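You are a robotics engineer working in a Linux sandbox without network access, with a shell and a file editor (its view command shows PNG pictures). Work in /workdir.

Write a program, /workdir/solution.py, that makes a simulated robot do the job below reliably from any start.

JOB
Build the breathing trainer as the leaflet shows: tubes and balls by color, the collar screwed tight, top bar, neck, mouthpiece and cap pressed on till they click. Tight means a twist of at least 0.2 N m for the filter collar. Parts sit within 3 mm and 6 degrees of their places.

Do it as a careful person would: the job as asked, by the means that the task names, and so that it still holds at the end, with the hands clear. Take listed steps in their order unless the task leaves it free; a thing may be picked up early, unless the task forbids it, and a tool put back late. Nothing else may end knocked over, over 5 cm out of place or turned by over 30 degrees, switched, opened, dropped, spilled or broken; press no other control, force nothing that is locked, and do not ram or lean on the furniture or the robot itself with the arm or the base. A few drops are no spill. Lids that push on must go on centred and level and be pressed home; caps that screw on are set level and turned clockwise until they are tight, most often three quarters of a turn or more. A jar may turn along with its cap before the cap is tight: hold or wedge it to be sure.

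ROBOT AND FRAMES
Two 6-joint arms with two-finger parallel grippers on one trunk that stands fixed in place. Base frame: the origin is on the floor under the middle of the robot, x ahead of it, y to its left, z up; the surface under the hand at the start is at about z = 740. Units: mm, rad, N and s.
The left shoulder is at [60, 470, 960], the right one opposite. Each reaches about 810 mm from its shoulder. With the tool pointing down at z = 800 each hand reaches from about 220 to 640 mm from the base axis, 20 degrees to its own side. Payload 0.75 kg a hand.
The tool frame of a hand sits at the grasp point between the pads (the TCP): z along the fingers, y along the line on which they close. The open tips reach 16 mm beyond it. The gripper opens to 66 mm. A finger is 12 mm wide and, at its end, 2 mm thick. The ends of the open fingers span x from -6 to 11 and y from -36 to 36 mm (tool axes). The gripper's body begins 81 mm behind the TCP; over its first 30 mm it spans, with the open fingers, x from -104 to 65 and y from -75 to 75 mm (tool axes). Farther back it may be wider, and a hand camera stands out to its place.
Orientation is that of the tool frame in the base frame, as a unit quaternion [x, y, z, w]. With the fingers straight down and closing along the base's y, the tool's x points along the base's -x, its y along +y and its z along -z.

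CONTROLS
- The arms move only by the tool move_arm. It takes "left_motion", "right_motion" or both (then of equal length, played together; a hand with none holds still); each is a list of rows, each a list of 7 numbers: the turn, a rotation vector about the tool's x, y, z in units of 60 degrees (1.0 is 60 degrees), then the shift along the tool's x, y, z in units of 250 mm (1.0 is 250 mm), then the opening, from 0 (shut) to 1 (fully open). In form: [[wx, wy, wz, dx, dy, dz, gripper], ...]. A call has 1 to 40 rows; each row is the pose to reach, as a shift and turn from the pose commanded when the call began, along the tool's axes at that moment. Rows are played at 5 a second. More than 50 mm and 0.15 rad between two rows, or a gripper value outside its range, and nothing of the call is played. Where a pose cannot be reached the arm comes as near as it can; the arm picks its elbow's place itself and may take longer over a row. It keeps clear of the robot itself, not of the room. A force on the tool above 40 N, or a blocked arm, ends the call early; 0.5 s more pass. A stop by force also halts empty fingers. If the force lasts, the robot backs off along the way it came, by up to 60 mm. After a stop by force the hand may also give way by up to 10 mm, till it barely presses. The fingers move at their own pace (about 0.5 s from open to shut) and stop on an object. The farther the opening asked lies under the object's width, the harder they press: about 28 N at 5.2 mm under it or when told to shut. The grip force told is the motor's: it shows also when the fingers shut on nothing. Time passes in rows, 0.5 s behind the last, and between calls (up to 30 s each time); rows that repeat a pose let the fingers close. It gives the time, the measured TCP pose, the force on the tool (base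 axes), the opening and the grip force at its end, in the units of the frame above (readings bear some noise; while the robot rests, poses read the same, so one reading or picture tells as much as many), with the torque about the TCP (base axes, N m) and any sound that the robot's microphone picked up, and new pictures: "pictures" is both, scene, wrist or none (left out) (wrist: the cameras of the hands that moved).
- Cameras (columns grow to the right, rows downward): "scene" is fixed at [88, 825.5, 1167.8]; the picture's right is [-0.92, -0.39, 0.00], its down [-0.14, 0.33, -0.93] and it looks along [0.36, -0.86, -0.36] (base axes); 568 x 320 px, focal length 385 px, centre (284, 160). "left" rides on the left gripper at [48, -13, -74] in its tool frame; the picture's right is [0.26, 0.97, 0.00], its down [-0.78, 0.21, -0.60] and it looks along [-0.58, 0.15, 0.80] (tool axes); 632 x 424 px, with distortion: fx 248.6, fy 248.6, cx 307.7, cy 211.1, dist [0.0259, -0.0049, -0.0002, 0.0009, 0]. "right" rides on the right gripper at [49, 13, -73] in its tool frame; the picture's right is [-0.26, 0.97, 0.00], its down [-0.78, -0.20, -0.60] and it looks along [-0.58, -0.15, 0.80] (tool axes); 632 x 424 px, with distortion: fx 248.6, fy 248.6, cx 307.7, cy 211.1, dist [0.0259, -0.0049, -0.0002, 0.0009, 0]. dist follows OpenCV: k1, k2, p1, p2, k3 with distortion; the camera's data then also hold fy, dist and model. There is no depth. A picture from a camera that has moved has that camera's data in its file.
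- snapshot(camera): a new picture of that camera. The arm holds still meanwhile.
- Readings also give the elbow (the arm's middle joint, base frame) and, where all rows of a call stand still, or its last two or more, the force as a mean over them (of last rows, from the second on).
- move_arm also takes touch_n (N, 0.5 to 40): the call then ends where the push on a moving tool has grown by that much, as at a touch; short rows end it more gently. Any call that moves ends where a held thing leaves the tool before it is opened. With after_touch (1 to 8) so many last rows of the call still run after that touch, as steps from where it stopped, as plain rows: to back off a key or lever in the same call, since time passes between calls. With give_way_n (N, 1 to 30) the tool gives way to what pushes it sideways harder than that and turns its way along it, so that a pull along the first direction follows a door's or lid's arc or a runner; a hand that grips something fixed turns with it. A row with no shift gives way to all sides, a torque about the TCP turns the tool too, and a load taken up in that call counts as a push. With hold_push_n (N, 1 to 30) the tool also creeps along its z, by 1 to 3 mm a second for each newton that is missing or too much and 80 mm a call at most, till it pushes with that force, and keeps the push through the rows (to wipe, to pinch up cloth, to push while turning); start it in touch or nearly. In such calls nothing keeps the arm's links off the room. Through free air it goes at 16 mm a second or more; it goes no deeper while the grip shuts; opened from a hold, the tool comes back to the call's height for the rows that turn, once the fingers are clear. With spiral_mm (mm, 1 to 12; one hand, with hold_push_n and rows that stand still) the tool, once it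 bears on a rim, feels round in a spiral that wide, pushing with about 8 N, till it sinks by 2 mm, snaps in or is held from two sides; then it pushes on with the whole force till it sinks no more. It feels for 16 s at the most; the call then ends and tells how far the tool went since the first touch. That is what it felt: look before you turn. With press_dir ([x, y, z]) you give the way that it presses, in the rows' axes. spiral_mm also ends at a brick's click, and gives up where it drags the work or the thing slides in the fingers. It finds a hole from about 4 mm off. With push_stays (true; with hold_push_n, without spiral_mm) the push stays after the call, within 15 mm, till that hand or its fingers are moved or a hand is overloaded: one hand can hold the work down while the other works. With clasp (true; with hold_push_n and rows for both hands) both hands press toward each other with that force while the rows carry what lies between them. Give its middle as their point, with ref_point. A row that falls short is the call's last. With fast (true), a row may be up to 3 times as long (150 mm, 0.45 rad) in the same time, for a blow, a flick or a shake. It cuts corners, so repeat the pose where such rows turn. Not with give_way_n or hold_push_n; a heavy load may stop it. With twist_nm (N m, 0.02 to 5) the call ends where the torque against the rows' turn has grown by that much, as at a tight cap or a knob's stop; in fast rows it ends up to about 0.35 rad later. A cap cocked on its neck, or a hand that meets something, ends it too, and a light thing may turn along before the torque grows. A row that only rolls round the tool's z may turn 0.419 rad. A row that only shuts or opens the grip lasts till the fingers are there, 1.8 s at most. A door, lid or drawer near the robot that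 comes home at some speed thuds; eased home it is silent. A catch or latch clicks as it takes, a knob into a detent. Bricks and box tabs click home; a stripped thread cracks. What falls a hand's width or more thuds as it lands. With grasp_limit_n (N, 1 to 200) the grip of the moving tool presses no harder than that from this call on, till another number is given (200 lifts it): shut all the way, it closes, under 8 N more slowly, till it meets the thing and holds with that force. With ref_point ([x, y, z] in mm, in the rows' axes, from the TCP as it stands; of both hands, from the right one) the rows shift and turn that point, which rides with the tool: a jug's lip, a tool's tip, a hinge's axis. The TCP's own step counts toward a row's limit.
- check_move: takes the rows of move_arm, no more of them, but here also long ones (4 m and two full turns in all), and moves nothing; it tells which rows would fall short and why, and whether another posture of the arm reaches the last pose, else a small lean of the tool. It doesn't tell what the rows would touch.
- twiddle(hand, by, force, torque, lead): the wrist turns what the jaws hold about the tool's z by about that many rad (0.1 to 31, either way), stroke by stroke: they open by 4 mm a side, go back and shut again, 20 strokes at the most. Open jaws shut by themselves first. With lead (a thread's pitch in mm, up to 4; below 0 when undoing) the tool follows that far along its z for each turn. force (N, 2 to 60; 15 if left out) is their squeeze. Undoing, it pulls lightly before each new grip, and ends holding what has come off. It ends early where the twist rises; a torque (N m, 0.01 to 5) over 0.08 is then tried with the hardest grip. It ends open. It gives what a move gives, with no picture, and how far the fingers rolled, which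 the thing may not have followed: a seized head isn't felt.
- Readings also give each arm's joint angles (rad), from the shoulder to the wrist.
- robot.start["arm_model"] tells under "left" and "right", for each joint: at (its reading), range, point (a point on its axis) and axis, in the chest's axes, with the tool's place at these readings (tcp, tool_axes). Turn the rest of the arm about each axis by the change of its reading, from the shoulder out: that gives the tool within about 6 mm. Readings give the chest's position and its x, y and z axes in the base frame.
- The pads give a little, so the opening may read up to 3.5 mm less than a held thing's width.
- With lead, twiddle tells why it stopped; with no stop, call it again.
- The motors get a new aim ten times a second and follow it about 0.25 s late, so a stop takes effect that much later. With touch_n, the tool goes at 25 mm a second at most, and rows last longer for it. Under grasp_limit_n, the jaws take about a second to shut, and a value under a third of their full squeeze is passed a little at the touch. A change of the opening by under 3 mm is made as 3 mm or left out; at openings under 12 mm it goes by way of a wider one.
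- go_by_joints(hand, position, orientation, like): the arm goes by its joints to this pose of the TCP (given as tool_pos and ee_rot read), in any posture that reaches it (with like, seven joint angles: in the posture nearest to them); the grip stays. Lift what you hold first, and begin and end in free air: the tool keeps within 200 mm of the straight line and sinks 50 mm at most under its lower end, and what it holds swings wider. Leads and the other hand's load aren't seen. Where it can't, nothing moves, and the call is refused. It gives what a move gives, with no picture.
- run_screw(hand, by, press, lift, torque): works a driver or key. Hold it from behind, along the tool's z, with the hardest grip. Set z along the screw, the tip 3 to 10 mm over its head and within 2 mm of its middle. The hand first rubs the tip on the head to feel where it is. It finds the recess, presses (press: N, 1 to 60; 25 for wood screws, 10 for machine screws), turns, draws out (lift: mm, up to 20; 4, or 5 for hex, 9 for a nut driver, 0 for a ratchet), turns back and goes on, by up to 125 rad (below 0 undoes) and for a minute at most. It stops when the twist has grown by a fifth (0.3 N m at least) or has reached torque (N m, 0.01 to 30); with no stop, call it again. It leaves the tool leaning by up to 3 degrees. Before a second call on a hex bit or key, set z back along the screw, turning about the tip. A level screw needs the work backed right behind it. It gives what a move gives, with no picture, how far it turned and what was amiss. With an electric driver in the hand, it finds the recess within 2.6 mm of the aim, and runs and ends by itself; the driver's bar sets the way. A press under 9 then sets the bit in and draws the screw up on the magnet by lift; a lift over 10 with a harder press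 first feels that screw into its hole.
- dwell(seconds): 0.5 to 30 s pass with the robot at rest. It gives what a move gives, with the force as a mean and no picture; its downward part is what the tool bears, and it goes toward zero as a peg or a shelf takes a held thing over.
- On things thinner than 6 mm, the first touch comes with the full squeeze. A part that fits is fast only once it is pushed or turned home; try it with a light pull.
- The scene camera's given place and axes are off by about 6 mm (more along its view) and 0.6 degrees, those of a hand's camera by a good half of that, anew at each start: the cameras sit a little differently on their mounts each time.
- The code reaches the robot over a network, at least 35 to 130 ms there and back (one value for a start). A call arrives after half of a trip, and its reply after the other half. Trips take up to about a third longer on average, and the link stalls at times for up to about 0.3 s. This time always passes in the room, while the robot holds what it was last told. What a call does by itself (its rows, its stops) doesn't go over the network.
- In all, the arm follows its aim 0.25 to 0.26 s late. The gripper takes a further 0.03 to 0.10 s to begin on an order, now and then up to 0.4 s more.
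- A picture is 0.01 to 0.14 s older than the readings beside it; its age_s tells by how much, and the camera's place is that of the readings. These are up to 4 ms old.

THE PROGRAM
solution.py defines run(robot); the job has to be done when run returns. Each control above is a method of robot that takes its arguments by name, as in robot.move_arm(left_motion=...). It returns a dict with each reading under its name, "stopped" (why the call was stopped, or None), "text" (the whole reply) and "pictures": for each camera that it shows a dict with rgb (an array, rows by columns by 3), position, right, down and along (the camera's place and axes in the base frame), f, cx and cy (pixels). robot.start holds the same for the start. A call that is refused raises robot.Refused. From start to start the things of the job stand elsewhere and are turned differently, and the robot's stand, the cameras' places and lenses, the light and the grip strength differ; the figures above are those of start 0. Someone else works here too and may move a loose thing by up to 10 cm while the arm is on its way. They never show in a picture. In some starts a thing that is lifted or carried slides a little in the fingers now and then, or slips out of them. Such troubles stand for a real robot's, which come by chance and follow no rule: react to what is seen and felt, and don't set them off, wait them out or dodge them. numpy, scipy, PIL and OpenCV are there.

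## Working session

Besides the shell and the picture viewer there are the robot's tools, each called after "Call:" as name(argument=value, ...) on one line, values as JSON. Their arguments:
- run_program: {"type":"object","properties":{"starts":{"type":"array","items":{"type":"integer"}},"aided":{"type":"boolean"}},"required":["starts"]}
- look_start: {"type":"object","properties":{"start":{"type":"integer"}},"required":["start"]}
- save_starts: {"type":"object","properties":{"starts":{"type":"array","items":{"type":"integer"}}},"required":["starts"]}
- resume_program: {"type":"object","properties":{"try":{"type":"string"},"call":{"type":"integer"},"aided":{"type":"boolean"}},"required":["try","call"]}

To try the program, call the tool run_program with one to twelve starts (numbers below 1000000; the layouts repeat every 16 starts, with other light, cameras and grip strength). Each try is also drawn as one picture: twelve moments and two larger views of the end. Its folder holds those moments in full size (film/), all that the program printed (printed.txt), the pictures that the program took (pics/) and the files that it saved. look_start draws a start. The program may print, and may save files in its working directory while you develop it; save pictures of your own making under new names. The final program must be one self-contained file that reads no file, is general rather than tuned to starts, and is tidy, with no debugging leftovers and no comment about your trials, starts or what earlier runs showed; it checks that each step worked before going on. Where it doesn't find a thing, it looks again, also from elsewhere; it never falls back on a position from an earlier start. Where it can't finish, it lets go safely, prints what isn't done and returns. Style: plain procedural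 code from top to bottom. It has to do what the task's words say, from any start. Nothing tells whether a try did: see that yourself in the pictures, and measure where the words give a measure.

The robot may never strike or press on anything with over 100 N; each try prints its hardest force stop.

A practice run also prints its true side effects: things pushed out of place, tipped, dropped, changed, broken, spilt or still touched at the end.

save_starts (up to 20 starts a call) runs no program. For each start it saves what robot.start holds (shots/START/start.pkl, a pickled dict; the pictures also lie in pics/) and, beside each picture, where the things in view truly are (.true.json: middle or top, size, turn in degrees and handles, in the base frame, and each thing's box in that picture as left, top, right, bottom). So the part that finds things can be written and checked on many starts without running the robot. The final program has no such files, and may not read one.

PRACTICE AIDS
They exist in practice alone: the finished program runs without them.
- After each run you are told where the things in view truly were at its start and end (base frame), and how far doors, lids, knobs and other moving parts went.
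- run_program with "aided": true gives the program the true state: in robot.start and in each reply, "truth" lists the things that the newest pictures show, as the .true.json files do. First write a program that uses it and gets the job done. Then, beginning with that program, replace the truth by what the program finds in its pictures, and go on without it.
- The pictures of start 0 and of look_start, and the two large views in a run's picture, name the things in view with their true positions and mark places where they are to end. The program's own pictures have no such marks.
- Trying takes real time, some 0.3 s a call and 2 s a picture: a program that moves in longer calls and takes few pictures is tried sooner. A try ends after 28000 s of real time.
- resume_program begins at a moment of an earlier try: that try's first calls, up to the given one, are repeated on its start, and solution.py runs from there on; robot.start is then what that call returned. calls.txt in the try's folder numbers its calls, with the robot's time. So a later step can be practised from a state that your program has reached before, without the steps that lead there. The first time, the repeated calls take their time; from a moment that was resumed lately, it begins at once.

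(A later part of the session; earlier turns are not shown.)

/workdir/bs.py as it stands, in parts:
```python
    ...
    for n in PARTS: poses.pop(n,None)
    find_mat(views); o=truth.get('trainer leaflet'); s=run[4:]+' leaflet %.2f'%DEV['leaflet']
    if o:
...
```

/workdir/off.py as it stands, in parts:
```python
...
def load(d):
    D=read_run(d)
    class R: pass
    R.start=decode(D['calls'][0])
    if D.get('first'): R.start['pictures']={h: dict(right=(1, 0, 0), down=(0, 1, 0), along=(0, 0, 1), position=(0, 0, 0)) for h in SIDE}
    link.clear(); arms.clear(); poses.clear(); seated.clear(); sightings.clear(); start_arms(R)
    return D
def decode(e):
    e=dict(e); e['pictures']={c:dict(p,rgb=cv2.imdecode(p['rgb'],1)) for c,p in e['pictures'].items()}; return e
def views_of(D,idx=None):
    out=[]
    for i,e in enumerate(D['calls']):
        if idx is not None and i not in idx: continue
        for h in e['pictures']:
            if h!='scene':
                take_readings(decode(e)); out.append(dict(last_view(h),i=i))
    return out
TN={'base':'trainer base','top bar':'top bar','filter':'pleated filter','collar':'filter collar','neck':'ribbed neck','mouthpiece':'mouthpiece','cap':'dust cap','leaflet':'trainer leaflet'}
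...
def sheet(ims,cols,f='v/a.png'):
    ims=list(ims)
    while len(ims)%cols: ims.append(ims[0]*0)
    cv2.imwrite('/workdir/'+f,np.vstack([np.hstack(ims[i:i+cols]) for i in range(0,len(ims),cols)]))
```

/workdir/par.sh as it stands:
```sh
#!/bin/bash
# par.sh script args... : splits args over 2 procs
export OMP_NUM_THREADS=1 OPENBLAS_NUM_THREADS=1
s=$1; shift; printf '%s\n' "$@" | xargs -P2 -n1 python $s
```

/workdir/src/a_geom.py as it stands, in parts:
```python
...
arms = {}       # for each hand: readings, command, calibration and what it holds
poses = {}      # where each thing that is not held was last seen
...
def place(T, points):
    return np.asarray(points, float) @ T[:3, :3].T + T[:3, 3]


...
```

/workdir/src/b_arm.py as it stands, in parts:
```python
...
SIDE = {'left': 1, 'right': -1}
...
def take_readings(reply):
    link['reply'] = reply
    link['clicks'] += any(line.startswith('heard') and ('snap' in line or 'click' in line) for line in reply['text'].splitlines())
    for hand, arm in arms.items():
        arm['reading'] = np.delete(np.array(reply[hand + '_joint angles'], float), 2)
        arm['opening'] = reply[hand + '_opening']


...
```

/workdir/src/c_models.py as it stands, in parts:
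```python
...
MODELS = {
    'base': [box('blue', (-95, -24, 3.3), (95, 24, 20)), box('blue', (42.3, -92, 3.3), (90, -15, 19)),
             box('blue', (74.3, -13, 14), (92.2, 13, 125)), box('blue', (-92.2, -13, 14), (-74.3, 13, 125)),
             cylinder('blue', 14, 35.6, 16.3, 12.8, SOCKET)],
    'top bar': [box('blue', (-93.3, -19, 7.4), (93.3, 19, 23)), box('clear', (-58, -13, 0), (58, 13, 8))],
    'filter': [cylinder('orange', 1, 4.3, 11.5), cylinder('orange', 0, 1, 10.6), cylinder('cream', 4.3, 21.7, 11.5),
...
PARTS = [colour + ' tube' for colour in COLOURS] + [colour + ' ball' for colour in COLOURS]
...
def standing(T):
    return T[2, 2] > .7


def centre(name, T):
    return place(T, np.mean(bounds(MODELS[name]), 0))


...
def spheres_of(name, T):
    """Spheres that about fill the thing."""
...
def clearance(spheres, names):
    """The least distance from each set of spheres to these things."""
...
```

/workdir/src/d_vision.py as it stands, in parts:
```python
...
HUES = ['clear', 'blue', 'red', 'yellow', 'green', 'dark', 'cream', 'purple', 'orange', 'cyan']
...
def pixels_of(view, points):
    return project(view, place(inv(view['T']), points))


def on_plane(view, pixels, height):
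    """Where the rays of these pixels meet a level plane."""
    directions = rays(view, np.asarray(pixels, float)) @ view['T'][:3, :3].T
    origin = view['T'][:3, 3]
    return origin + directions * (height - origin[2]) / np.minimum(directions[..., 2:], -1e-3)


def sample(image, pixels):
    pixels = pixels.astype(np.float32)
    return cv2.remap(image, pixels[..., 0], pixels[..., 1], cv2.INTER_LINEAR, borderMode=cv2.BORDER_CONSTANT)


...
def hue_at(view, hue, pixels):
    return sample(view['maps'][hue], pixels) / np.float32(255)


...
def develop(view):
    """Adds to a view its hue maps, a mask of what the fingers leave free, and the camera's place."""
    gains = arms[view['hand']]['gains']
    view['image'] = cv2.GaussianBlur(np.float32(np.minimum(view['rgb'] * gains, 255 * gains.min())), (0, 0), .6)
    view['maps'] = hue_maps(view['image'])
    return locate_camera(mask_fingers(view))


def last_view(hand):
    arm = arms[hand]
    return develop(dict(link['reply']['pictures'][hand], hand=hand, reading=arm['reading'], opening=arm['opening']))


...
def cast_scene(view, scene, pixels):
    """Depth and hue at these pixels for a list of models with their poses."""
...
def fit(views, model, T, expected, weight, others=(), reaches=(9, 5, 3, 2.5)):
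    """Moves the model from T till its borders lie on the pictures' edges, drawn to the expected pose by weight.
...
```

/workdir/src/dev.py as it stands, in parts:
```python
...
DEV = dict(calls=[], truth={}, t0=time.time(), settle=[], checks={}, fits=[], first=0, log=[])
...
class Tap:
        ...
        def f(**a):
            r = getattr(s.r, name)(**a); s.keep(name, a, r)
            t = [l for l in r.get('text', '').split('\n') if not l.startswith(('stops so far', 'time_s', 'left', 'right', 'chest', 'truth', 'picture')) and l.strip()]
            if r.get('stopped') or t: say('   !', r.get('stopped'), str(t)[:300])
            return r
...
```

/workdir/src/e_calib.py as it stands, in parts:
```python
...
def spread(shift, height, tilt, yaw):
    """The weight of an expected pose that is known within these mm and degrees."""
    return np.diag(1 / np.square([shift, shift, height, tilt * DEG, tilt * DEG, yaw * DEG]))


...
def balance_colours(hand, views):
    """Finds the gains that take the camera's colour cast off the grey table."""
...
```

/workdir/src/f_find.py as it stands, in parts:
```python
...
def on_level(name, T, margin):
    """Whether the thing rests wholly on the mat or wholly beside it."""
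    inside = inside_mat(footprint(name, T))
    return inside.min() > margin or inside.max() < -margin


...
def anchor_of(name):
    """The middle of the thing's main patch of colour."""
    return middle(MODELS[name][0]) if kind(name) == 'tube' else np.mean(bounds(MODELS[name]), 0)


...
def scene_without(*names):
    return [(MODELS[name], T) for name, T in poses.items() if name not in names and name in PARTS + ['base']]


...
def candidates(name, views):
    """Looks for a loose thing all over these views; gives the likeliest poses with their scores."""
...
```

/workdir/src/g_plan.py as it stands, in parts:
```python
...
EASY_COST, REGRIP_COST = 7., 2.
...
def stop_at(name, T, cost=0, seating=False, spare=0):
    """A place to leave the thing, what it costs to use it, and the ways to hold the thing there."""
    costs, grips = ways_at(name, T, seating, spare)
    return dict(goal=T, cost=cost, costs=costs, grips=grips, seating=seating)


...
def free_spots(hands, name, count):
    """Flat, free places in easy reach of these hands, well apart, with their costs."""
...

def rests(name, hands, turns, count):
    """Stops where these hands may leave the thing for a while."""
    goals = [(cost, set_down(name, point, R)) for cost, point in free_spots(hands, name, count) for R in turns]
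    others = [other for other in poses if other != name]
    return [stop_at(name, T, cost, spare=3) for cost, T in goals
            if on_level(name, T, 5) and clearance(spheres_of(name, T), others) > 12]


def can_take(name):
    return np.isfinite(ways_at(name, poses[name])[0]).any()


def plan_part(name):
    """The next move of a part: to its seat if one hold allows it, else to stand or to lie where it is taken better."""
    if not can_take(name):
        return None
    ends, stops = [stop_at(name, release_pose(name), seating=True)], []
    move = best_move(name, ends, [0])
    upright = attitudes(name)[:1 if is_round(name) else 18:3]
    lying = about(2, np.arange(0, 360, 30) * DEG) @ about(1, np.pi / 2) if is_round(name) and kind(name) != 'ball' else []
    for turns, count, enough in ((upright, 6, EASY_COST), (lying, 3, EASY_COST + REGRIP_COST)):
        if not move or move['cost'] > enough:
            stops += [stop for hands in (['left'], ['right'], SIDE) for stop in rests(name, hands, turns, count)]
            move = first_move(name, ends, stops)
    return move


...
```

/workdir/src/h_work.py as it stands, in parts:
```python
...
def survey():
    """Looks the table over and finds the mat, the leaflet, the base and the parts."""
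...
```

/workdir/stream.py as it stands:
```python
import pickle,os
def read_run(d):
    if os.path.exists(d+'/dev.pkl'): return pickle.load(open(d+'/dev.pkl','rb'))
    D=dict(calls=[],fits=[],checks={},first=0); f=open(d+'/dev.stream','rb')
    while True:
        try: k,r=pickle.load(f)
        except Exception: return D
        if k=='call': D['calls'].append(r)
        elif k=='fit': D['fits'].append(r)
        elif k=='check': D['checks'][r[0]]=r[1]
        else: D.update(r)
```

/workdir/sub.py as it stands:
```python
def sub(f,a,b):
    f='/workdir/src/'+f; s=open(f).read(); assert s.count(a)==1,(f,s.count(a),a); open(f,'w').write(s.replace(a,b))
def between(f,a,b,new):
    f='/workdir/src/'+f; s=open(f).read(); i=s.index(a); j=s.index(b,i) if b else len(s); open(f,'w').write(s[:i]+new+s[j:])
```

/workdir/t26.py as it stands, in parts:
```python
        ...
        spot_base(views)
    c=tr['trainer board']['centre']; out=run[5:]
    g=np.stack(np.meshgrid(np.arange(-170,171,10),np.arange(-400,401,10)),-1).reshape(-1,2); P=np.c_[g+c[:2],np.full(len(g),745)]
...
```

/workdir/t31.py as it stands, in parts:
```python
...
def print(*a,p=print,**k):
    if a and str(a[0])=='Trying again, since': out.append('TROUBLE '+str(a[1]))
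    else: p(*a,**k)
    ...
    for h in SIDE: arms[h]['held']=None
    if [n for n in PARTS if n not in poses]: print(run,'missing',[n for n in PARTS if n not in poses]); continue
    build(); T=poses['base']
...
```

```bash
cd /workdir && export OMP_NUM_THREADS=1 OPENBLAS_NUM_THREADS=1 && python - <<'EOF'
from sub import *
between('g_plan.py','def rests(','def can_take(','''def rests(name, hands, turns, count):
    """Stops where these hands may leave the thing for a while: about as many as count places give with all these turns."""
    others, stops = [other for other in poses if other != name], []
    for cost, point in free_spots(hands, name, 16):
        for T in (set_down(name, point, R) for R in turns):
            if on_level(name, T, 5) and clearance(spheres_of(name, T), others) > 12:
                stops.append(stop_at(name, T, cost, spare=3))
        stops = [stop for stop in stops if np.isfinite(stop['costs']).any()]
        if len(stops) >= count * len(turns):
            break
    return stops


''')
sub('g_plan.py',"((upright, 6, EASY_COST), (lying, 3, EASY_COST + REGRIP_COST))","((upright, 6, EASY_COST), (lying, 2, EASY_COST + REGRIP_COST))")
sub('g_plan.py',"""        if not move or move['cost'] > enough:
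            stops +=""","""        if len(turns) and (not move or move['cost'] > enough):
            stops +=""")
EOF
sed -i "s/    if \[n for n in PARTS if n not in poses\]: print/    if os.path.exists('runs\/'+run+'\/found.pkl'): poses.update(pickle.load(open('runs\/'+run+'\/found.pkl','rb'))); poses.update({n:resting(n,poses[n])[0] for n in PARTS if n in poses})\n&/" t31.py
time ./par.sh t31.py 020_start39 020_start54 020_start40 020_start43 020_start47 014_start10 017_start16 017_start18 017_start19 017_start20 017_start27 017_start28 2>&1 | tail -40
```

```text
Traceback (most recent call last):
  File "/workdir/t31.py", line 32, in <module>
    run,_,c=run.partition(':'); D=load('runs/'+run); state(run,int(c) if c else min(D['checks'])); out.clear(); last=['']; t=time.time()
                                                                                ~~~^^^^^^^^^^^^^
ValueError: min() iterable argument is empty
020_start40 78 s; left [] base [382.  29.] -48 moves 18 
    base:l8.6 red tube:l0.0 yellow tube:l2.6 l0.1 green tube:l0.7 red ball:l2.1 yellow ball:l2.4 green ball:l3.0 top bar:l1.0 filter:r2.4 collar:r1.4 neck:r4.8 r0.0 mouthpiece:r8.7 r5.4 r0.6 cap:r2.7 r0.7
020_start39 107 s; left [] base [408.  60.] -59 moves 19 
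    base:l8.4 red tube:l0.0 green tube:l0.5 yellow tube:l12.9 l5.1 l0.0 red ball:l2.1 yellow ball:l4.4 l2.1 green ball:l3.0 top bar:l0.6 filter:r4.9 collar:r2.1 neck:r4.9 r0.0 mouthpiece:r8.4 r5.6 r0.7 cap:r1.1
020_start43 88 s; left [] base [344.  16.] -10 moves 18 
    base:r6.5 red tube:l0.5 yellow tube:l2.5 l0.0 green tube:l0.5 red ball:l2.1 yellow ball:l2.1 green ball:l3.0 top bar:l0.6 filter:r9.7 r7.3 r2.5 collar:r0.0 neck:r0.0 mouthpiece:r7.5 r5.4 r0.6 cap:r1.1
020_start47 117 s; left [] base [338.  18.] -10 moves 20 
    base:r5.7 red tube:l0.0 yellow tube:l2.2 l0.0 green tube:l10.7 l5.4 l0.5 red ball:l2.1 yellow ball:l2.1 green ball:l3.0 top bar:l0.6 filter:r4.6 r2.5 collar:r0.0 neck:r6.1 r0.0 mouthpiece:r7.5 r5.4 r0.6 cap:r0.9
014_start10 67 s; left [] base [370.  35.] -30 moves 17 
    base:r7.3 red tube:l0.7 yellow tube:l2.2 l0.0 green tube:l0.5 red ball:l2.1 yellow ball:l2.1 green ball:l3.0 top bar:l2.6 l0.6 filter:r2.5 collar:r0.6 neck:r6.9 r4.8 r0.0 mouthpiece:r0.6 cap:r0.7
017_start18 71 s; left [] base [342.  18.] -10 moves 18 
    base:r5.8 red tube:l2.3 l0.0 yellow tube:l0.2 green tube:l0.5 red ball:l2.1 yellow ball:l2.1 green ball:l3.0 top bar:l0.6 filter:r3.0 collar:r2.0 r0.0 neck:r4.7 r0.0 mouthpiece:r7.5 r5.4 r0.6 cap:r0.8
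017_start16 121 s; left [] base [338.  44.] -29 moves 18 
    base:l3.2 yellow tube:l0.0 green tube:l0.2 red tube:l8.3 l4.8 l0.0 [lack 2.6] red ball:l2.1 yellow ball:l2.2 green ball:l2.5 top bar:l0.6 filter:r3.3 collar:r0.0 neck:r4.8 r0.0 mouthpiece:r7.5 r5.4 r0.6 cap:r0.7
017_start19 99 s; left [] base [410.  66.] -59 moves 19 
    base:l8.8 red tube:l1.6 green tube:l0.5 yellow tube:l11.1 l5.3 l0.0 red ball:l2.1 yellow ball:l2.1 green ball:l3.0 top bar:l0.6 filter:r3.1 collar:r2.2 neck:r7.4 r5.0 r0.2 mouthpiece:r8.7 r5.8 r1.0 cap:r1.3
017_start27 77 s; left [] base [346.  16.] -10 moves 18 
    base:r6.8 red tube:l0.4 yellow tube:l2.6 l0.0 green tube:l0.5 red ball:l2.1 yellow ball:l2.1 green ball:l3.0 top bar:l0.6 filter:r9.7 r7.3 r2.6 collar:r0.0 neck:r0.0 mouthpiece:r7.5 r5.4 r0.6 cap:r1.1
017_start20 177 s; left [] base [376.  40.] -40 moves 24 
    base:l6.8 red tube:l1.3 green tube:l9.8 l5.4 l0.5 yellow tube:l11.0 l4.9 l0.0 red ball:l2.1 yellow ball:l4.2 l2.1 green ball:l3.0 top bar:l0.6 filter:r10.1 r7.2 r2.5 collar:r2.8 r0.0 neck:r6.2 r0.0 mouthpiece:r8.1 r5.4 r0.6 cap:r0.7
017_start28 48 s; left [] base [408.  70.] -59 moves 19 
    base:l11.4 red tube:l2.2 yellow tube:l0.0 green tube:l0.5 red ball:l2.1 yellow ball:l2.1 green ball:l3.0 top bar:l0.6 filter:r5.2 r3.1 collar:r4.0 r0.4 neck:r5.4 r0.2 mouthpiece:r12.6 r6.0 r1.2 cap:r3.3 r1.3
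real	8m57.619s
user	17m31.866s
sys	0m5.955s
```

```bash
cd /workdir && cat t21.py | head -40; ls -t t*.py | head -12; grep -l "search(" t*.py
```

```text
exec(open('off.py').read())
D=load('runs/'+sys.argv[1])
for c in range(int(sys.argv[2]),int(sys.argv[3])):
    e=D['calls'][c-D['first']]
    print(c,e['time_s'],'R',np.array(e['right_tool_pos']),np.array(e['right_force']),e['right_ft_torque'],e['right_opening'],np.array(e['right_joint angles'])[[0,1,3,4,5,6]]/DEG,'L',np.array(e['left_tool_pos']),np.array(e['left_force']),e['left_opening'])
t31.py
t32.py
t30.py
t29.py
t28.py
t27.py
t26.py
t25.py
t24.py
t23.py
t22.py
t21.py
t4.py
t9.py
```

```bash
cd /workdir && export OMP_NUM_THREADS=1 OPENBLAS_NUM_THREADS=1 && cat > t33.py <<'EOF'
# replay the survey of a run from its logged views
exec(open('off.py').read())
run=sys.argv[1]; D=load('runs/'+run); t=time.time()
last=min(D['checks']) if D['checks'] else len(D['calls'])-1
idx=[(i,h) for i,e in enumerate(D['calls'][:last+1]) for h in e['pictures'] if h!='scene' and i>0]
for e in D['calls'][:last+1]:
    for o in e.get('truth') or []: DEV['truth'][o['name']]=o
def views_from(hand,stations):
    out=[]
    for s in stations:
        k=[x for x in idx if x[1]==hand]
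        if not k: break
        idx.remove(k[0]); take_readings(decode(D['calls'][k[0][0]])); out.append(last_view(hand))
    return out
def park(h): pass
def viewpoints(h,p,n): return [0]*n
def look_for(n): print('   MISSING',n); return 0
def dev_fit(label,view,name,model,found): S.append(int(100*found['score']))
def say(*a):
    if a[0]=='found': F.append('%s %s%s'%(a[1].replace(' ',''),a[2] and int(a[2]*100),'' if len(a)<4 else (' ERR%s'%a[3] if np.linalg.norm(a[3])>10 or abs(a[3][2])>3 else '')+(' TILT' if a[4]!=(a[5]<45) and 'ball' not in a[1] else '')))
S=[];F=[]
try: survey()
except Trouble as e: print('TROUBLE',e)
print(run,int(time.time()-t),'s gains',[(arms[h]['gains']*100).round() for h in SIDE],'leaflet %.2f'%DEV.get('leaflet',0),poses['leaflet'][:2,3],DEV['truth'].get(TN['leaflet'],{}).get('centre'),'mat',poses['mat'][:2,3],DEV['truth']['trainer board']['centre'],'\n  ',S,'\n  ',', '.join(F),flush=True)
pickle.dump(dict(poses),open('runs/'+run+'/found.pkl','wb'))
EOF
time ./par.sh t33.py 020_start54 020_start39 020_start40 020_start43 020_start44 020_start46 020_start47 020_start49 020_start51 020_start53 2>&1 | tail -50; grep -h "found" runs/020_start4[034]/log.txt | cut -d' ' -f3-5 | tr '\n' ','
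```

```text
020_start39 65 s gains [array([101., 100., 100.]), array([102., 100.,  98.])] leaflet 0.48 [724. 104.] [820.0, 97.0, 873.0] mat [468.  84.] [470.0, 80.0, 745.0] 
   [77, 70, 68, 65, 68, 73, 70, 73, 88, 71, 64, 63, 84, 69, 73, 72, 71, 70, 72, 73] 
   redtube 82, yellowtube 75, greentube 79, redball 72, yellowball 69, greenball 75, topbar 88, filter 72, collar 87, neck 63, mouthpiece 87, cap 88
020_start54 66 s gains [array([100.,  99., 101.]), array([ 94., 100., 106.])] leaflet 0.50 [692.  -52.3] [788.0, -36.0, 873.0] mat [466. -20.] [470.0, -20.0, 745.0] 
   [82, 95, 73, 68, 73, 79, 76, 72, 0, 69, 73, 59, 73, 67, 70, 82, 83, 75, 93, 71] 
   redtube 78, yellowtube 77, greentube 73, redball 69, yellowball 48 ERR[  40.8 -685.    -4.4], greenball 64, topbar 93, filter 81 ERR[-39.2 694.5   1.5] TILT, collar 88, neck 78, mouthpiece 89, cap 76
020_start40 61 s gains [array([100.,  98., 102.]), array([ 97.,  99., 104.])] leaflet 0.56 [648.   46.7] [739.0, 28.0, 873.0] mat [432.  30.] [432.0, 28.0, 745.0] 
   [78, 82, 74, 75, 77, 76, 73, 70, 0, 64, 64, 65, 73, 63, 75, 69, 74, 78, 79, 81] 
   redtube 79, yellowtube 79, greentube 74, redball 75, yellowball 78, greenball 65, topbar 92, filter 77, collar 82, neck 81, mouthpiece 82, cap 87
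   MISSING yellow ball
020_start43 65 s gains [array([105.,  98.,  99.]), array([103.,  99.,  98.])] leaflet 0.60 [614. -28.] [704.0, -26.0, 873.0] mat [374. -20.] [370.0, -20.0, 745.0] 
   [74, 76, 76, 61, 66, 66, 66, 63, 65, 63, 64, 64, 69, 57, 71, 62, 68, 72, 74, 72] 
   redtube 79, yellowtube 88, greentube 78, redball 69, yellowball None, greenball 63, topbar 86, filter 85 ERR[ 99.8 728.1   1. ] TILT, collar 85, neck 67, mouthpiece 78, cap 88
020_start46 53 s gains [array([ 92.,  99., 111.]), array([ 94.,  99., 108.])] leaflet 0.47 [736.   -3.7] [831.0, -8.0, 873.0] mat [464. -20.] [470.0, -20.0, 745.0] 
   [73, 0, 63, 78, 75, 92, 73, 72, 93, 72, 65, 69, 63, 61, 68, 76, 74, 71, 72, 69] 
   redtube 81, yellowtube 77, greentube 72, redball 66, yellowball 59, greenball 57, topbar 79, filter 70, collar 71, neck 85, mouthpiece 82, cap 88
020_start44 59 s gains [array([103., 100.,  97.]), array([104.,  99.,  97.])] leaflet 0.50 [744.  100.1] [837.0, 104.0, 873.0] mat [466.  80.] [467.0, 84.0, 745.0] 
   [71, 68, 71, 76, 73, 79, 66, 63, 63, 69, 76, 69, 89, 64, 70, 68, 75, 77, 73, 76] 
   redtube 79, yellowtube 80, greentube 72, redball 79, yellowball 68, greenball 70, topbar 90, filter 84, collar 89, neck 51, mouthpiece 84, cap 91
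020_start49 54 s gains [array([106.,  98.,  96.]), array([101.,  99.,  99.])] leaflet 0.44 [748.  86.] [835.0, 86.0, 873.0] mat [472.  80.] [470.0, 80.0, 745.0] 
   [78, 46, 71, 98, 68, 0, 80, 53, 0, 63, 62, 57, 71, 58, 62, 64, 59, 74, 71, 73] 
   redtube 80, yellowtube 86, greentube 78, redball 73, yellowball 61, greenball 69, topbar 86, filter 90, collar 87, neck 73, mouthpiece 72, cap 88
020_start47 57 s gains [array([ 99.,  98., 103.]), array([ 97.,  99., 105.])] leaflet 0.52 [638.    9.9] [736.0, 9.0, 873.0] mat [368. -18.] [370.0, -20.0, 745.0] 
   [73, 68, 73, 68, 71, 93, 62, 59, 64, 63, 64, 60, 71, 64, 67, 56, 71, 76, 75, 77] 
   redtube 84, yellowtube 82, greentube 87, redball 70, yellowball 79, greenball 74, topbar 89, filter 74, collar 76, neck 80, mouthpiece 87, cap 88
020_start51 50 s gains [array([105., 101.,  95.]), array([105., 100.,  95.])] leaflet 0.49 [710.  84.] [802.0, 89.0, 873.0] mat [470.  78.] [470.0, 80.0, 745.0] 
   [64, 83, 63, 76, 70, 74, 64, 69, 79, 68, 72, 70, 72, 67, 74, 74, 79, 74, 67, 72] 
   redtube 87, yellowtube 83, greentube 79, redball 75, yellowball 79, greenball 60, topbar 82, filter 82, collar 49 TILT, neck 69, mouthpiece 87, cap 83
020_start53 56 s gains [array([110., 100.,  92.]), array([107.,  99.,  95.])] leaflet 0.59 [656.1   1. ] [749.0, -13.0, 873.0] mat [420. -16.] [420.0, -20.0, 745.0] 
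   [60, 70, 67, 58, 64, 65, 55, 56, 64, 65, 63, 57, 71, 57, 70, 66, 76, 64, 72, 65] 
   redtube 77, yellowtube 74, greentube 68, redball 79, yellowball 70, greenball 62, topbar 83, filter 73, collar 66, neck 49, mouthpiece 82, cap 85
red tube 0.81,yellow tube 0.76,green tube 0.74,red ball 0.76,yellow ball 0.79,green ball 0.64,top bar 0.93,filter 0.8 [,collar 0.83 [2.3,neck 0.81 [,mouthpiece 0.83 [,cap 0.88 [,red tube 0.81,yellow tube 0.87,green tube 0.78,red ball 0.7,yellow ball 0.83,green ball 0.63,top bar 0.86,filter 0.85 [,collar 0.84 [4.6,neck 0.67 [,mouthpiece 0.78 [,cap 0.88 [,red tube 0.8,yellow tube 0.81,green tube 0.75,red ball 0.79,yellow ball 0.69,green ball 0.73,top bar 0.83,filter 0.82 [-0.3,collar 0.87 [-1.1,neck 0.52 [-2.,mouthpiece 0.85 [-0.6,cap 0.91 [-0.4,
real	5m3.986s
user	9m49.982s
sys	0m2.902s
```

```bash
cd /workdir && export OMP_NUM_THREADS=1 OPENBLAS_NUM_THREADS=1 && grep -h "found filter\|found collar\|found yellow ball" runs/020_start{43,51}/log.txt; cat > t34.py <<'EOF'
# crops of things in survey views of runs: t34.py name,name run run ...
exec(open('off.py').read())
rows=[]
for run in sys.argv[2:]:
    D=load('runs/'+run); c=min(D['checks']) if D['checks'] else 30
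    if D['checks']: [arms[h].update(a) for h,a in copy.deepcopy(D['checks'][c][1]['arms']).items()]
    V=views_of(D,range(1,c+1)); tr={o['name']:o for e in D['calls'][:c+1] for o in e.get('truth') or []}
    for h in SIDE: balance_colours(h,[v for v in V if v['hand']==h][:7])
    V=[develop(v) for v in V]
    for n in sys.argv[1].split(','):
        p=np.array(tr[TN[n]]['centre']); W=[v for v in V if sample(v['free'],pixels_of(v,p[None])[None])[0,0]>.9]
        W.sort(key=lambda v:np.linalg.norm(v['T'][:3,3]-p)); ims=[]
        for v in (W+W+W)[:5]:
            px=tuple(map(float,pixels_of(v,p))); im=cv2.getRectSubPix(np.uint8(v['image'])[:,:,::-1],(50,50),px)
            m=np.dstack([cv2.getRectSubPix(v['maps'][k],(50,50),px) for k in ('cream','yellow','orange')])
            ims+=[cv2.resize(a,None,fx=3,fy=3,interpolation=cv2.INTER_CUBIC) for a in (im,m)]
        rows+=ims
sheet(rows,10)
EOF
python t34.py "filter,yellow ball,collar" 020_start43 020_start51 2>&1 | tail
```

```text
[43] found yellow ball 0.83 [ 5.1  0.6 -0.5] True 0
[43] found filter 0.85 [ 5.2  0.8 -0.3] False 90
[43] found collar 0.84 [4.6 0.3 0.1] True 0
[43] found yellow ball 0.77 [ 2.  -0.5 -0.3] True 0
[43] found filter 0.83 [ 0.2 -0.4  0. ] True 0
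[43] found collar 0.83 [ 0.  -0.7  1.1] True 0
```

View /workdir/v/a.png

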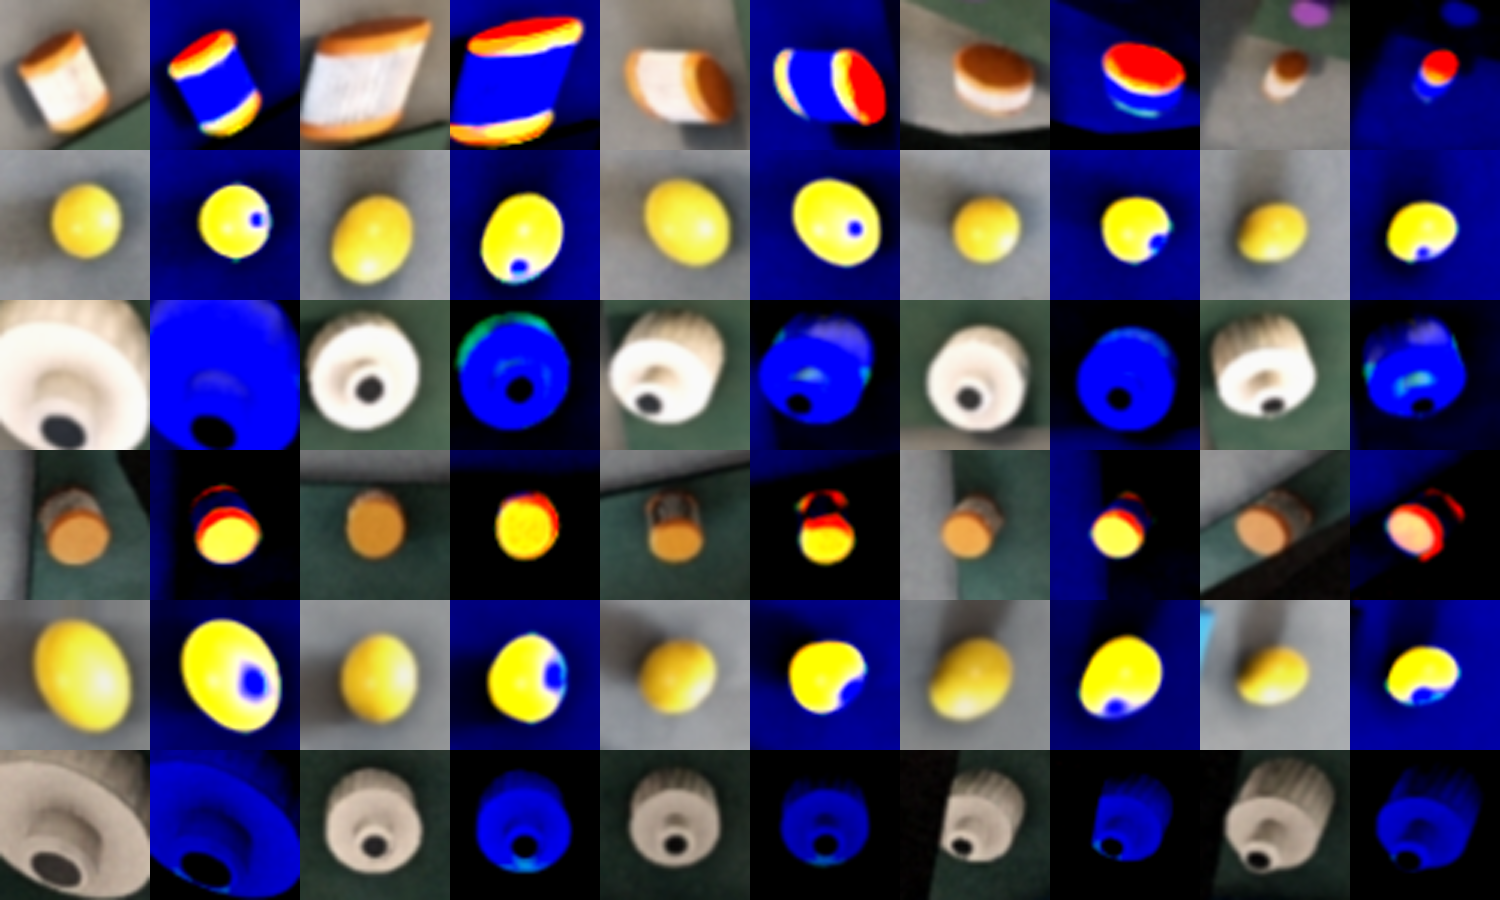

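```bash
cd /workdir && export OMP_NUM_THREADS=1 OPENBLAS_NUM_THREADS=1 && cat > t35.py <<'EOF'
exec(open('off.py').read())
def surveyed(run):
    D=load('runs/'+run); c=min(D['checks']) if D['checks'] else 30
    if D['checks']: [arms[h].update(a) for h,a in copy.deepcopy(D['checks'][c][1]['arms']).items()]; poses.update(D['checks'][c][1]['poses'])
    V=views_of(D,range(1,c+1)); tr={o['name']:o for e in D['calls'][:c+1] for o in e.get('truth') or []}
    for h in SIDE: balance_colours(h,[v for v in V if v['hand']==h][:7])
    return D,[develop(v) for v in V],tr
if sys.argv[0]=='t35.py':
  for run in sys.argv[1:]:
    D,V,tr=surveyed(run); o=[]
    for n,hue in (('filter','orange'),('yellow ball','yellow'),('yellow tube','yellow'),('collar','cream'),('mouthpiece','cream')):
        if n not in poses: continue
        H=[]
        for v in V:
            p=pixels_of(v,place(poses[n],anchor_of(n))); g=p+np.moveaxis(np.indices((41,41)),0,-1)-20
            m=(cast_scene(v,[(MODELS[n],poses[n])],g)[1]==HUES.index(hue)); m=cv2.erode(np.uint8(m),np.ones((4,4)))*sample(v['free'],g)>.9
            c=sample(v['image'],g)[m]
            if len(c)>10: H.append(np.median((c[:,1]-c[:,2])/(c[:,0]-c[:,2]+5)) if hue!='cream' else np.percentile(hue_at(v,hue,g)[m],70))
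        o.append('%s %s'%(n[:8],(np.percentile(H,[0,20,50,80,100])*100).astype(int) if H else None))
    print(run,*o)
EOF
./par.sh t35.py $(cd runs; ls -d 020*) 017_start{16,18,20,21,23,24,27,28,30,33} 2>&1 | grep -v "^ \|Trace" | tail -30
```

```text
020_start40 filter [44 64 67 69 72] yellow b [   8   79   94  102 1057] yellow t [73 77 81 82 83] collar [  0  94 100 100 100] mouthpie [ 93 100 100 100 100]
020_start39 filter [68 76 78 82 87] yellow b [77 80 86 91 93] yellow t [77 78 81 82 84] collar [ 70  99 100 100 100] mouthpie [ 99 100 100 100 100]
020_start43 filter [34 34 36 39 51] yellow b [76 80 88 91 94] yellow t [65 67 70 74 77] collar [ 48  93 100 100 100] mouthpie [ 14  99 100 100 100]
020_start44 filter [55 62 68 73 78] yellow b [77 78 84 90 93] yellow t [68 70 72 73 85] collar [ 91  98 100 100 100] mouthpie [100 100 100 100 100]
020_start46 filter [32 48 49 52 65] yellow b [ 65  70  78  82 186] yellow t [46 67 72 78 79] collar [ 0 65 83 91 98] mouthpie [  0  90  97 100 100]
020_start47 filter [56 58 62 66 69] yellow b [75 77 81 87 94] yellow t [61 64 68 69 73] collar [ 19  87  99 100 100] mouthpie [  5  93 100 100 100]
020_start49 filter [63 65 66 66 72] yellow b [76 79 80 80 83] yellow t [57 66 71 73 77] collar [ 11  80  89  95 100] mouthpie [56 60 66 81 90]
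020_start51 filter [46 51 55 59 68] yellow b [32 75 80 91 94] yellow t [50 66 69 71 71] collar [ 67  71  78  86 100] mouthpie [ 57  81  90  99 100]
020_start53 filter [61 71 75 76 83] yellow b [73 75 79 82 92] yellow t [65 68 70 71 80] collar [ 61  76  87  98 100] mouthpie [  0  92 100 100 100]
020_start54
017_start16
017_start18
017_start20
017_start21
017_start23
017_start24
017_start27
017_start28
017_start30
017_start33
```

```bash
cd /workdir && export OMP_NUM_THREADS=1 OPENBLAS_NUM_THREADS=1 && cat > t36.py <<'EOF'
exec(open('t35.py').read())
run=sys.argv[1]; D,V,tr=surveyed(run)
for n in PARTS: poses.pop(n,None)
for n in sys.argv[2].split(','):
    for score,_,T in sorted(candidates(n,V),key=lambda c:-c[0])[:5]:
        F=[fit([v], MODELS[n], T, T, spread(3, 2, 2, 4), scene_without(n), reaches=(5, 2.5)) for v in V]
        near=min(PARTS,key=lambda k:np.linalg.norm(np.array(tr[TN[k]]['centre'])-centre(n,T)))
        print(run,n,'%.2f'%score,'at',near,int(np.linalg.norm(np.array(tr[TN[near]]['centre'])-centre(n,T))),standing(T),tr[TN[near]]['tilt'],sorted([(int(100*f['score']),f['count']) for f in F if f['count']>5])[::-1])
EOF
(python t36.py 020_start43 "filter,yellow ball" > /tmp/a.out 2>&1 &); python t36.py 020_start51 "collar,filter" 2>&1 | tail -12; sleep 5; cat /tmp/a.out
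```

```text
020_start51 collar 0.85 at collar 1 True 0 [(92, 25), (85, 40), (73, 38), (71, 25), (67, 56), (59, 38), (58, 34), (57, 34), (57, 23), (55, 36), (49, 34), (48, 26), (48, 21)]
020_start51 collar 0.50 at collar 3 False 0 [(71, 30), (55, 33), (52, 30), (52, 28), (51, 23), (48, 42), (48, 38), (35, 20), (32, 37), (28, 18), (24, 53), (17, 31), (17, 19)]
020_start51 collar 0.28 at collar 15 False 0 [(44, 52), (44, 32), (26, 23), (21, 33), (21, 32), (18, 36), (16, 38), (16, 35), (13, 37), (13, 30), (13, 27), (9, 27), (8, 44)]
020_start51 collar 0.24 at red tube 49 True 0 [(29, 46), (14, 34), (14, 32), (11, 17), (9, 15), (8, 37), (8, 36), (6, 41), (4, 42), (3, 31), (2, 32), (0, 11)]
020_start51 collar 0.24 at neck 20 True 90 [(28, 38), (22, 35), (18, 34), (17, 33), (16, 40), (15, 42), (14, 35), (6, 13), (5, 35), (2, 28), (1, 13), (0, 34), (0, 11)]
020_start51 filter 0.84 at filter 0 True 0 [(95, 31), (80, 27), (78, 34), (76, 27), (65, 41), (65, 32), (63, 18), (60, 39), (59, 37), (59, 11), (55, 35)]
020_start51 filter 0.67 at yellow ball 3 True 0 [(73, 38), (64, 31), (63, 39), (59, 30), (57, 30), (48, 35), (48, 33), (41, 30), (38, 37), (30, 37), (3, 35)]
020_start51 filter 0.57 at yellow ball 3 True 0 [(79, 35), (71, 36), (64, 35), (52, 36), (47, 37), (45, 39), (41, 36), (36, 43), (32, 46), (28, 40), (5, 35)]
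020_start51 filter 0.49 at yellow tube 52 False 90 [(65, 23), (50, 36), (49, 19), (39, 26), (29, 27), (23, 40), (22, 55), (22, 33), (17, 43), (15, 20), (9, 51), (9, 49)]
020_start51 filter 0.43 at yellow tube 57 False 90 [(55, 27), (43, 34), (42, 24), (37, 33), (35, 21), (33, 26), (27, 28), (26, 53), (25, 51), (16, 31), (15, 16), (11, 35), (6, 8)]
020_start43 filter 0.84 at filter 5 False 90 [(93, 15), (88, 52), (82, 68), (76, 63), (74, 36), (74, 35), (73, 36), (67, 25), (64, 24)]
020_start43 filter 0.82 at yellow ball 4 True 0 [(89, 47), (77, 35), (72, 37), (68, 36), (43, 31), (30, 34), (30, 21), (25, 35), (25, 29), (19, 31)]
020_start43 filter 0.66 at yellow ball 6 True 0 [(91, 44), (80, 32), (73, 33), (26, 33), (19, 32), (17, 17), (10, 31), (9, 29), (7, 35), (6, 29)]
020_start43 filter 0.50 at red tube 111 True 0 [(52, 33), (50, 31), (48, 20), (47, 32), (44, 32), (40, 32), (39, 36), (30, 58), (29, 39), (29, 29), (28, 33), (23, 48), (23, 44), (22, 69)]
020_start43 filter 0.36 at red tube 142 False 0 [(47, 29), (42, 26), (2, 30), (0, 64), (0, 58), (0, 52), (0, 44), (0, 33), (0, 29), (0, 24), (0, 10), (0, 9)]
020_start43 yellow ball 0.83 at yellow ball 5 True 0 [(98, 10), (98, 6), (97, 10), (95, 17), (94, 18), (94, 10), (93, 17), (93, 10), (89, 16), (88, 12)]
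020_start43 yellow ball 0.26 at red tube 85 True 0 [(44, 15), (13, 18), (5, 16), (0, 14), (0, 13), (0, 12), (0, 12), (0, 12), (0, 11), (0, 10), (0, 10), (0, 10), (0, 9)]
020_start43 yellow ball 0.25 at yellow tube 41 True 0 [(43, 13), (34, 14), (32, 12), (32, 10), (31, 14), (30, 10), (22, 11), (22, 10), (18, 7), (15, 10), (14, 19), (9, 6), (3, 10)]
020_start43 yellow ball 0.24 at collar 251 True 0 [(51, 10), (47, 10), (47, 10), (36, 10), (25, 14), (21, 10), (17, 12), (14, 12), (13, 10), (1, 12), (0, 10), (0, 10)]
020_start43 yellow ball 0.24 at collar 317 True 0 [(53, 10), (15, 10), (11, 10), (8, 10), (8, 10), (5, 10), (4, 10), (0, 15), (0, 11), (0, 10), (0, 8)]
```

```bash
cd /workdir && export OMP_NUM_THREADS=1 OPENBLAS_NUM_THREADS=1 && cat > t37.py <<'EOF'
import sys
src=open('t33.py').read().replace("try: survey()","""
_ms=match_spot
def match_spot(view,name,pixel):
    r=_ms(view,name,pixel)
    if name==sys.argv[2]: print(view['hand'],pixel,int(np.linalg.norm(on_plane(view,pixel,760)-view['T'][:3,3])),[('S' if standing(f['T']) else 'L',int(100*f['score']),f['count'],int(np.linalg.norm(centre(name,f['T'])-DEV['truth'][TN[name]]['centre']))) for f in r])
    return r
_c=candidates
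def candidates(name,views):
    if name!=sys.argv[2]: return []
    r=_c(name,views); print([(int(100*s),standing(T),int(np.linalg.norm(centre(name,T)-DEV['truth'][TN[name]]['centre']))) for s,_,T in r]); sys.exit()
try: survey()""")
exec(src)
EOF
python t37.py 020_start51 collar 2>&1 | tail -32 | cut -c1-300
```

```text
right [573.8  99.7] 377 [('S', 9, 39, 354), ('L', 7, 37, 359), ('L', 6, 47, 348), ('L', 1, 45, 362)]
right [ 38.6 153.1] 393 [('S', 19, 38, 222), ('L', 4, 31, 199), ('L', 5, 35, 201), ('L', 7, 31, 199)]
left [56.3 71.9] 390 [('S', 5, 44, 189), ('L', 10, 37, 181), ('L', 7, 37, 198), ('L', 9, 43, 191)]
left [365.2 264.7] 400 [('S', 12, 32, 351), ('L', 6, 25, 363), ('L', 7, 37, 361), ('L', 10, 32, 364)]
right [132.8 190.5] 406 [('S', 0, 30, 187), ('L', 6, 22, 179), ('L', 5, 25, 180), ('L', 4, 23, 178)]
left [559.4 152.7] 412 [('S', 19, 40, 456), ('L', 24, 37, 456), ('L', 24, 37, 456), ('L', 10, 39, 449)]
right [290.9 289. ] 427 [('S', 29, 38, 100), ('L', 20, 34, 127), ('L', 19, 34, 121), ('L', 23, 34, 136)]
right [387.5 360.1] 427 [('S', 7, 28, 254), ('L', 9, 44, 246), ('L', 9, 42, 234), ('L', 4, 35, 249)]
left [239.8 356.7] 433 [('S', 11, 29, 475), ('L', 7, 36, 461), ('L', 6, 32, 462), ('L', 11, 28, 470)]
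right [ 68.9 131.2] 445 []
left [365.2 358.9] 454 [('S', 6, 32, 548), ('L', 7, 22, 544), ('L', 9, 23, 550), ('L', 10, 22, 550)]
right [ 30.8 187.9] 462 []
left [397.4 305.8] 478 [('S', 9, 13, 419), ('L', 7, 11, 411), ('L', 11, 12, 412), ('L', 5, 13, 404)]
right [ 69.6 206. ] 500 []
left [562.6   6.3] 444 [('S', 21, 13, 566), ('L', 0, 26, 554), ('L', 0, 23, 553), ('L', 0, 31, 550)]
right [316.1 318.5] 523 []
right [ 11.2 266.6] 525 [('S', 0, 0, 314), ('L', 22, 17, 297), ('L', 29, 20, 276), ('L', 19, 21, 274)]
right [ 42.7 225.5] 558 []
right [358.4 327.4] 554 []
right [401.1 322.6] 554 []
left [560.2 238.9] 573 []
left [256.6 345.1] 568 [('S', 4, 34, 168), ('L', 12, 19, 161), ('L', 7, 20, 170), ('L', 10, 18, 183)]
left [317.1 326.5] 593 []
right [227.9 372.5] 594 []
left [249.5 305.6] 610 []
left [346.2 334.4] 631 []
right [  4.4 237.4] 633 []
right [358.  252.8] 654 [('S', 21, 18, 606), ('L', 45, 35, 767), ('L', 47, 36, 766), ('L', 41, 37, 761)]
right [ 20.7 268.1] 662 []
right [268.1 266.6] 679 []
right [270.5 279.4] 799 []
[(21, np.False_, 765), (20, np.False_, 766), (28, np.False_, 15), (49, np.False_, 2), (24, np.True_, 425), (25, np.True_, 100), (13, np.False_, 414), (13, np.False_, 84), (12, np.False_, 456), (28, np.True_, 83), (12, np.False_, 136), (12, np.False_, 416)]
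```

```bash
cd /workdir && export OMP_NUM_THREADS=1 OPENBLAS_NUM_THREADS=1 && python t37.py 020_start51 collar 2>&1 | head -24 | cut -c1-200
```

```text
left [331.3  69.6] 273 [('S', 4, 49, 520), ('L', 4, 61, 516), ('L', 7, 51, 516), ('L', 5, 63, 528)]
right [160.8 101.4] 282 [('S', 13, 50, 11), ('L', 23, 52, 11), ('L', 38, 52, 15), ('L', 22, 61, 11)]
right [139.7  94.1] 283 [('S', 16, 50, 12), ('L', 20, 58, 12), ('L', 31, 52, 15), ('L', 21, 56, 12)]
right [121.4  86.5] 284 [('S', 15, 53, 3), ('L', 20, 58, 12), ('L', 18, 56, 12), ('L', 20, 54, 18)]
right [179.7  51.3] 282 [('S', 5, 49, 388), ('L', 6, 54, 388), ('L', 5, 54, 389), ('L', 7, 57, 384)]
left [211.6  24.5] 266 [('S', 4, 47, 507), ('L', 4, 60, 517), ('L', 5, 48, 521), ('L', 5, 67, 513)]
left [199.2  24.2] 267 [('S', 12, 33, 591), ('L', 18, 40, 586), ('L', 15, 35, 590), ('L', 14, 32, 591)]
right [186.9  95.7] 289 [('S', 4, 45, 393), ('L', 7, 44, 391), ('L', 3, 59, 389), ('L', 5, 51, 393)]
right [139.9  13.5] 247 [('S', 9, 37, 17), ('L', 23, 28, 4), ('L', 50, 23, 3), ('L', 19, 34, 6)]
left [204.9 241.1] 318 [('S', 8, 33, 329), ('L', 10, 30, 318), ('L', 13, 29, 312), ('L', 12, 28, 319)]
left [473.4 135.1] 320 [('S', 6, 47, 335), ('L', 8, 55, 332), ('L', 3, 60, 322), ('L', 11, 54, 330)]
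right [502.3  97.3] 329 [('S', 17, 46, 80), ('L', 20, 56, 89), ('L', 14, 57, 92), ('L', 7, 58, 96)]
right [341.5 178.5] 331 [('S', 23, 40, 79), ('L', 17, 50, 88), ('L', 21, 52, 89), ('L', 26, 52, 84)]
left [429.4 174.4] 341 [('S', 20, 27, 313), ('L', 18, 41, 311), ('L', 21, 31, 309), ('L', 14, 33, 310)]
right [284.2 185.5] 340 [('S', 11, 42, 106), ('L', 16, 52, 103), ('L', 10, 53, 106), ('L', 10, 53, 108)]
left [ 91.8 104.7] 344 [('S', 11, 41, 92), ('L', 12, 41, 78), ('L', 19, 43, 78), ('L', 9, 43, 80)]
left [391.1 133.6] 341 [('S', 10, 41, 316), ('L', 19, 54, 313), ('L', 22, 42, 328), ('L', 15, 36, 320)]
left [596.5  73.6] 348 [('S', 14, 35, 422), ('L', 9, 41, 402), ('L', 9, 41, 402), ('L', 8, 38, 402)]
left [547.7 152.4] 358 [('S', 30, 44, 425), ('L', 22, 35, 416), ('L', 10, 36, 421), ('L', 26, 35, 414)]
left [536.  159.5] 363 [('S', 29, 47, 425), ('L', 24, 36, 418), ('L', 13, 38, 417), ('L', 15, 39, 416)]
left [214.2 307.9] 374 [('S', 6, 32, 419), ('L', 11, 29, 415), ('L', 10, 33, 414), ('L', 12, 29, 416)]
left [366.7 249.6] 375 [('S', 11, 35, 324), ('L', 9, 48, 326), ('L', 9, 37, 312), ('L', 20, 36, 324)]
right [573.8  99.7] 377 [('S', 9, 39, 354), ('L', 7, 37, 359), ('L', 6, 47, 348), ('L', 1, 45, 362)]
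right [ 38.6 153.1] 393 [('S', 19, 38, 222), ('L', 4, 31, 199), ('L', 5, 35, 201), ('L', 7, 31, 199)]
```

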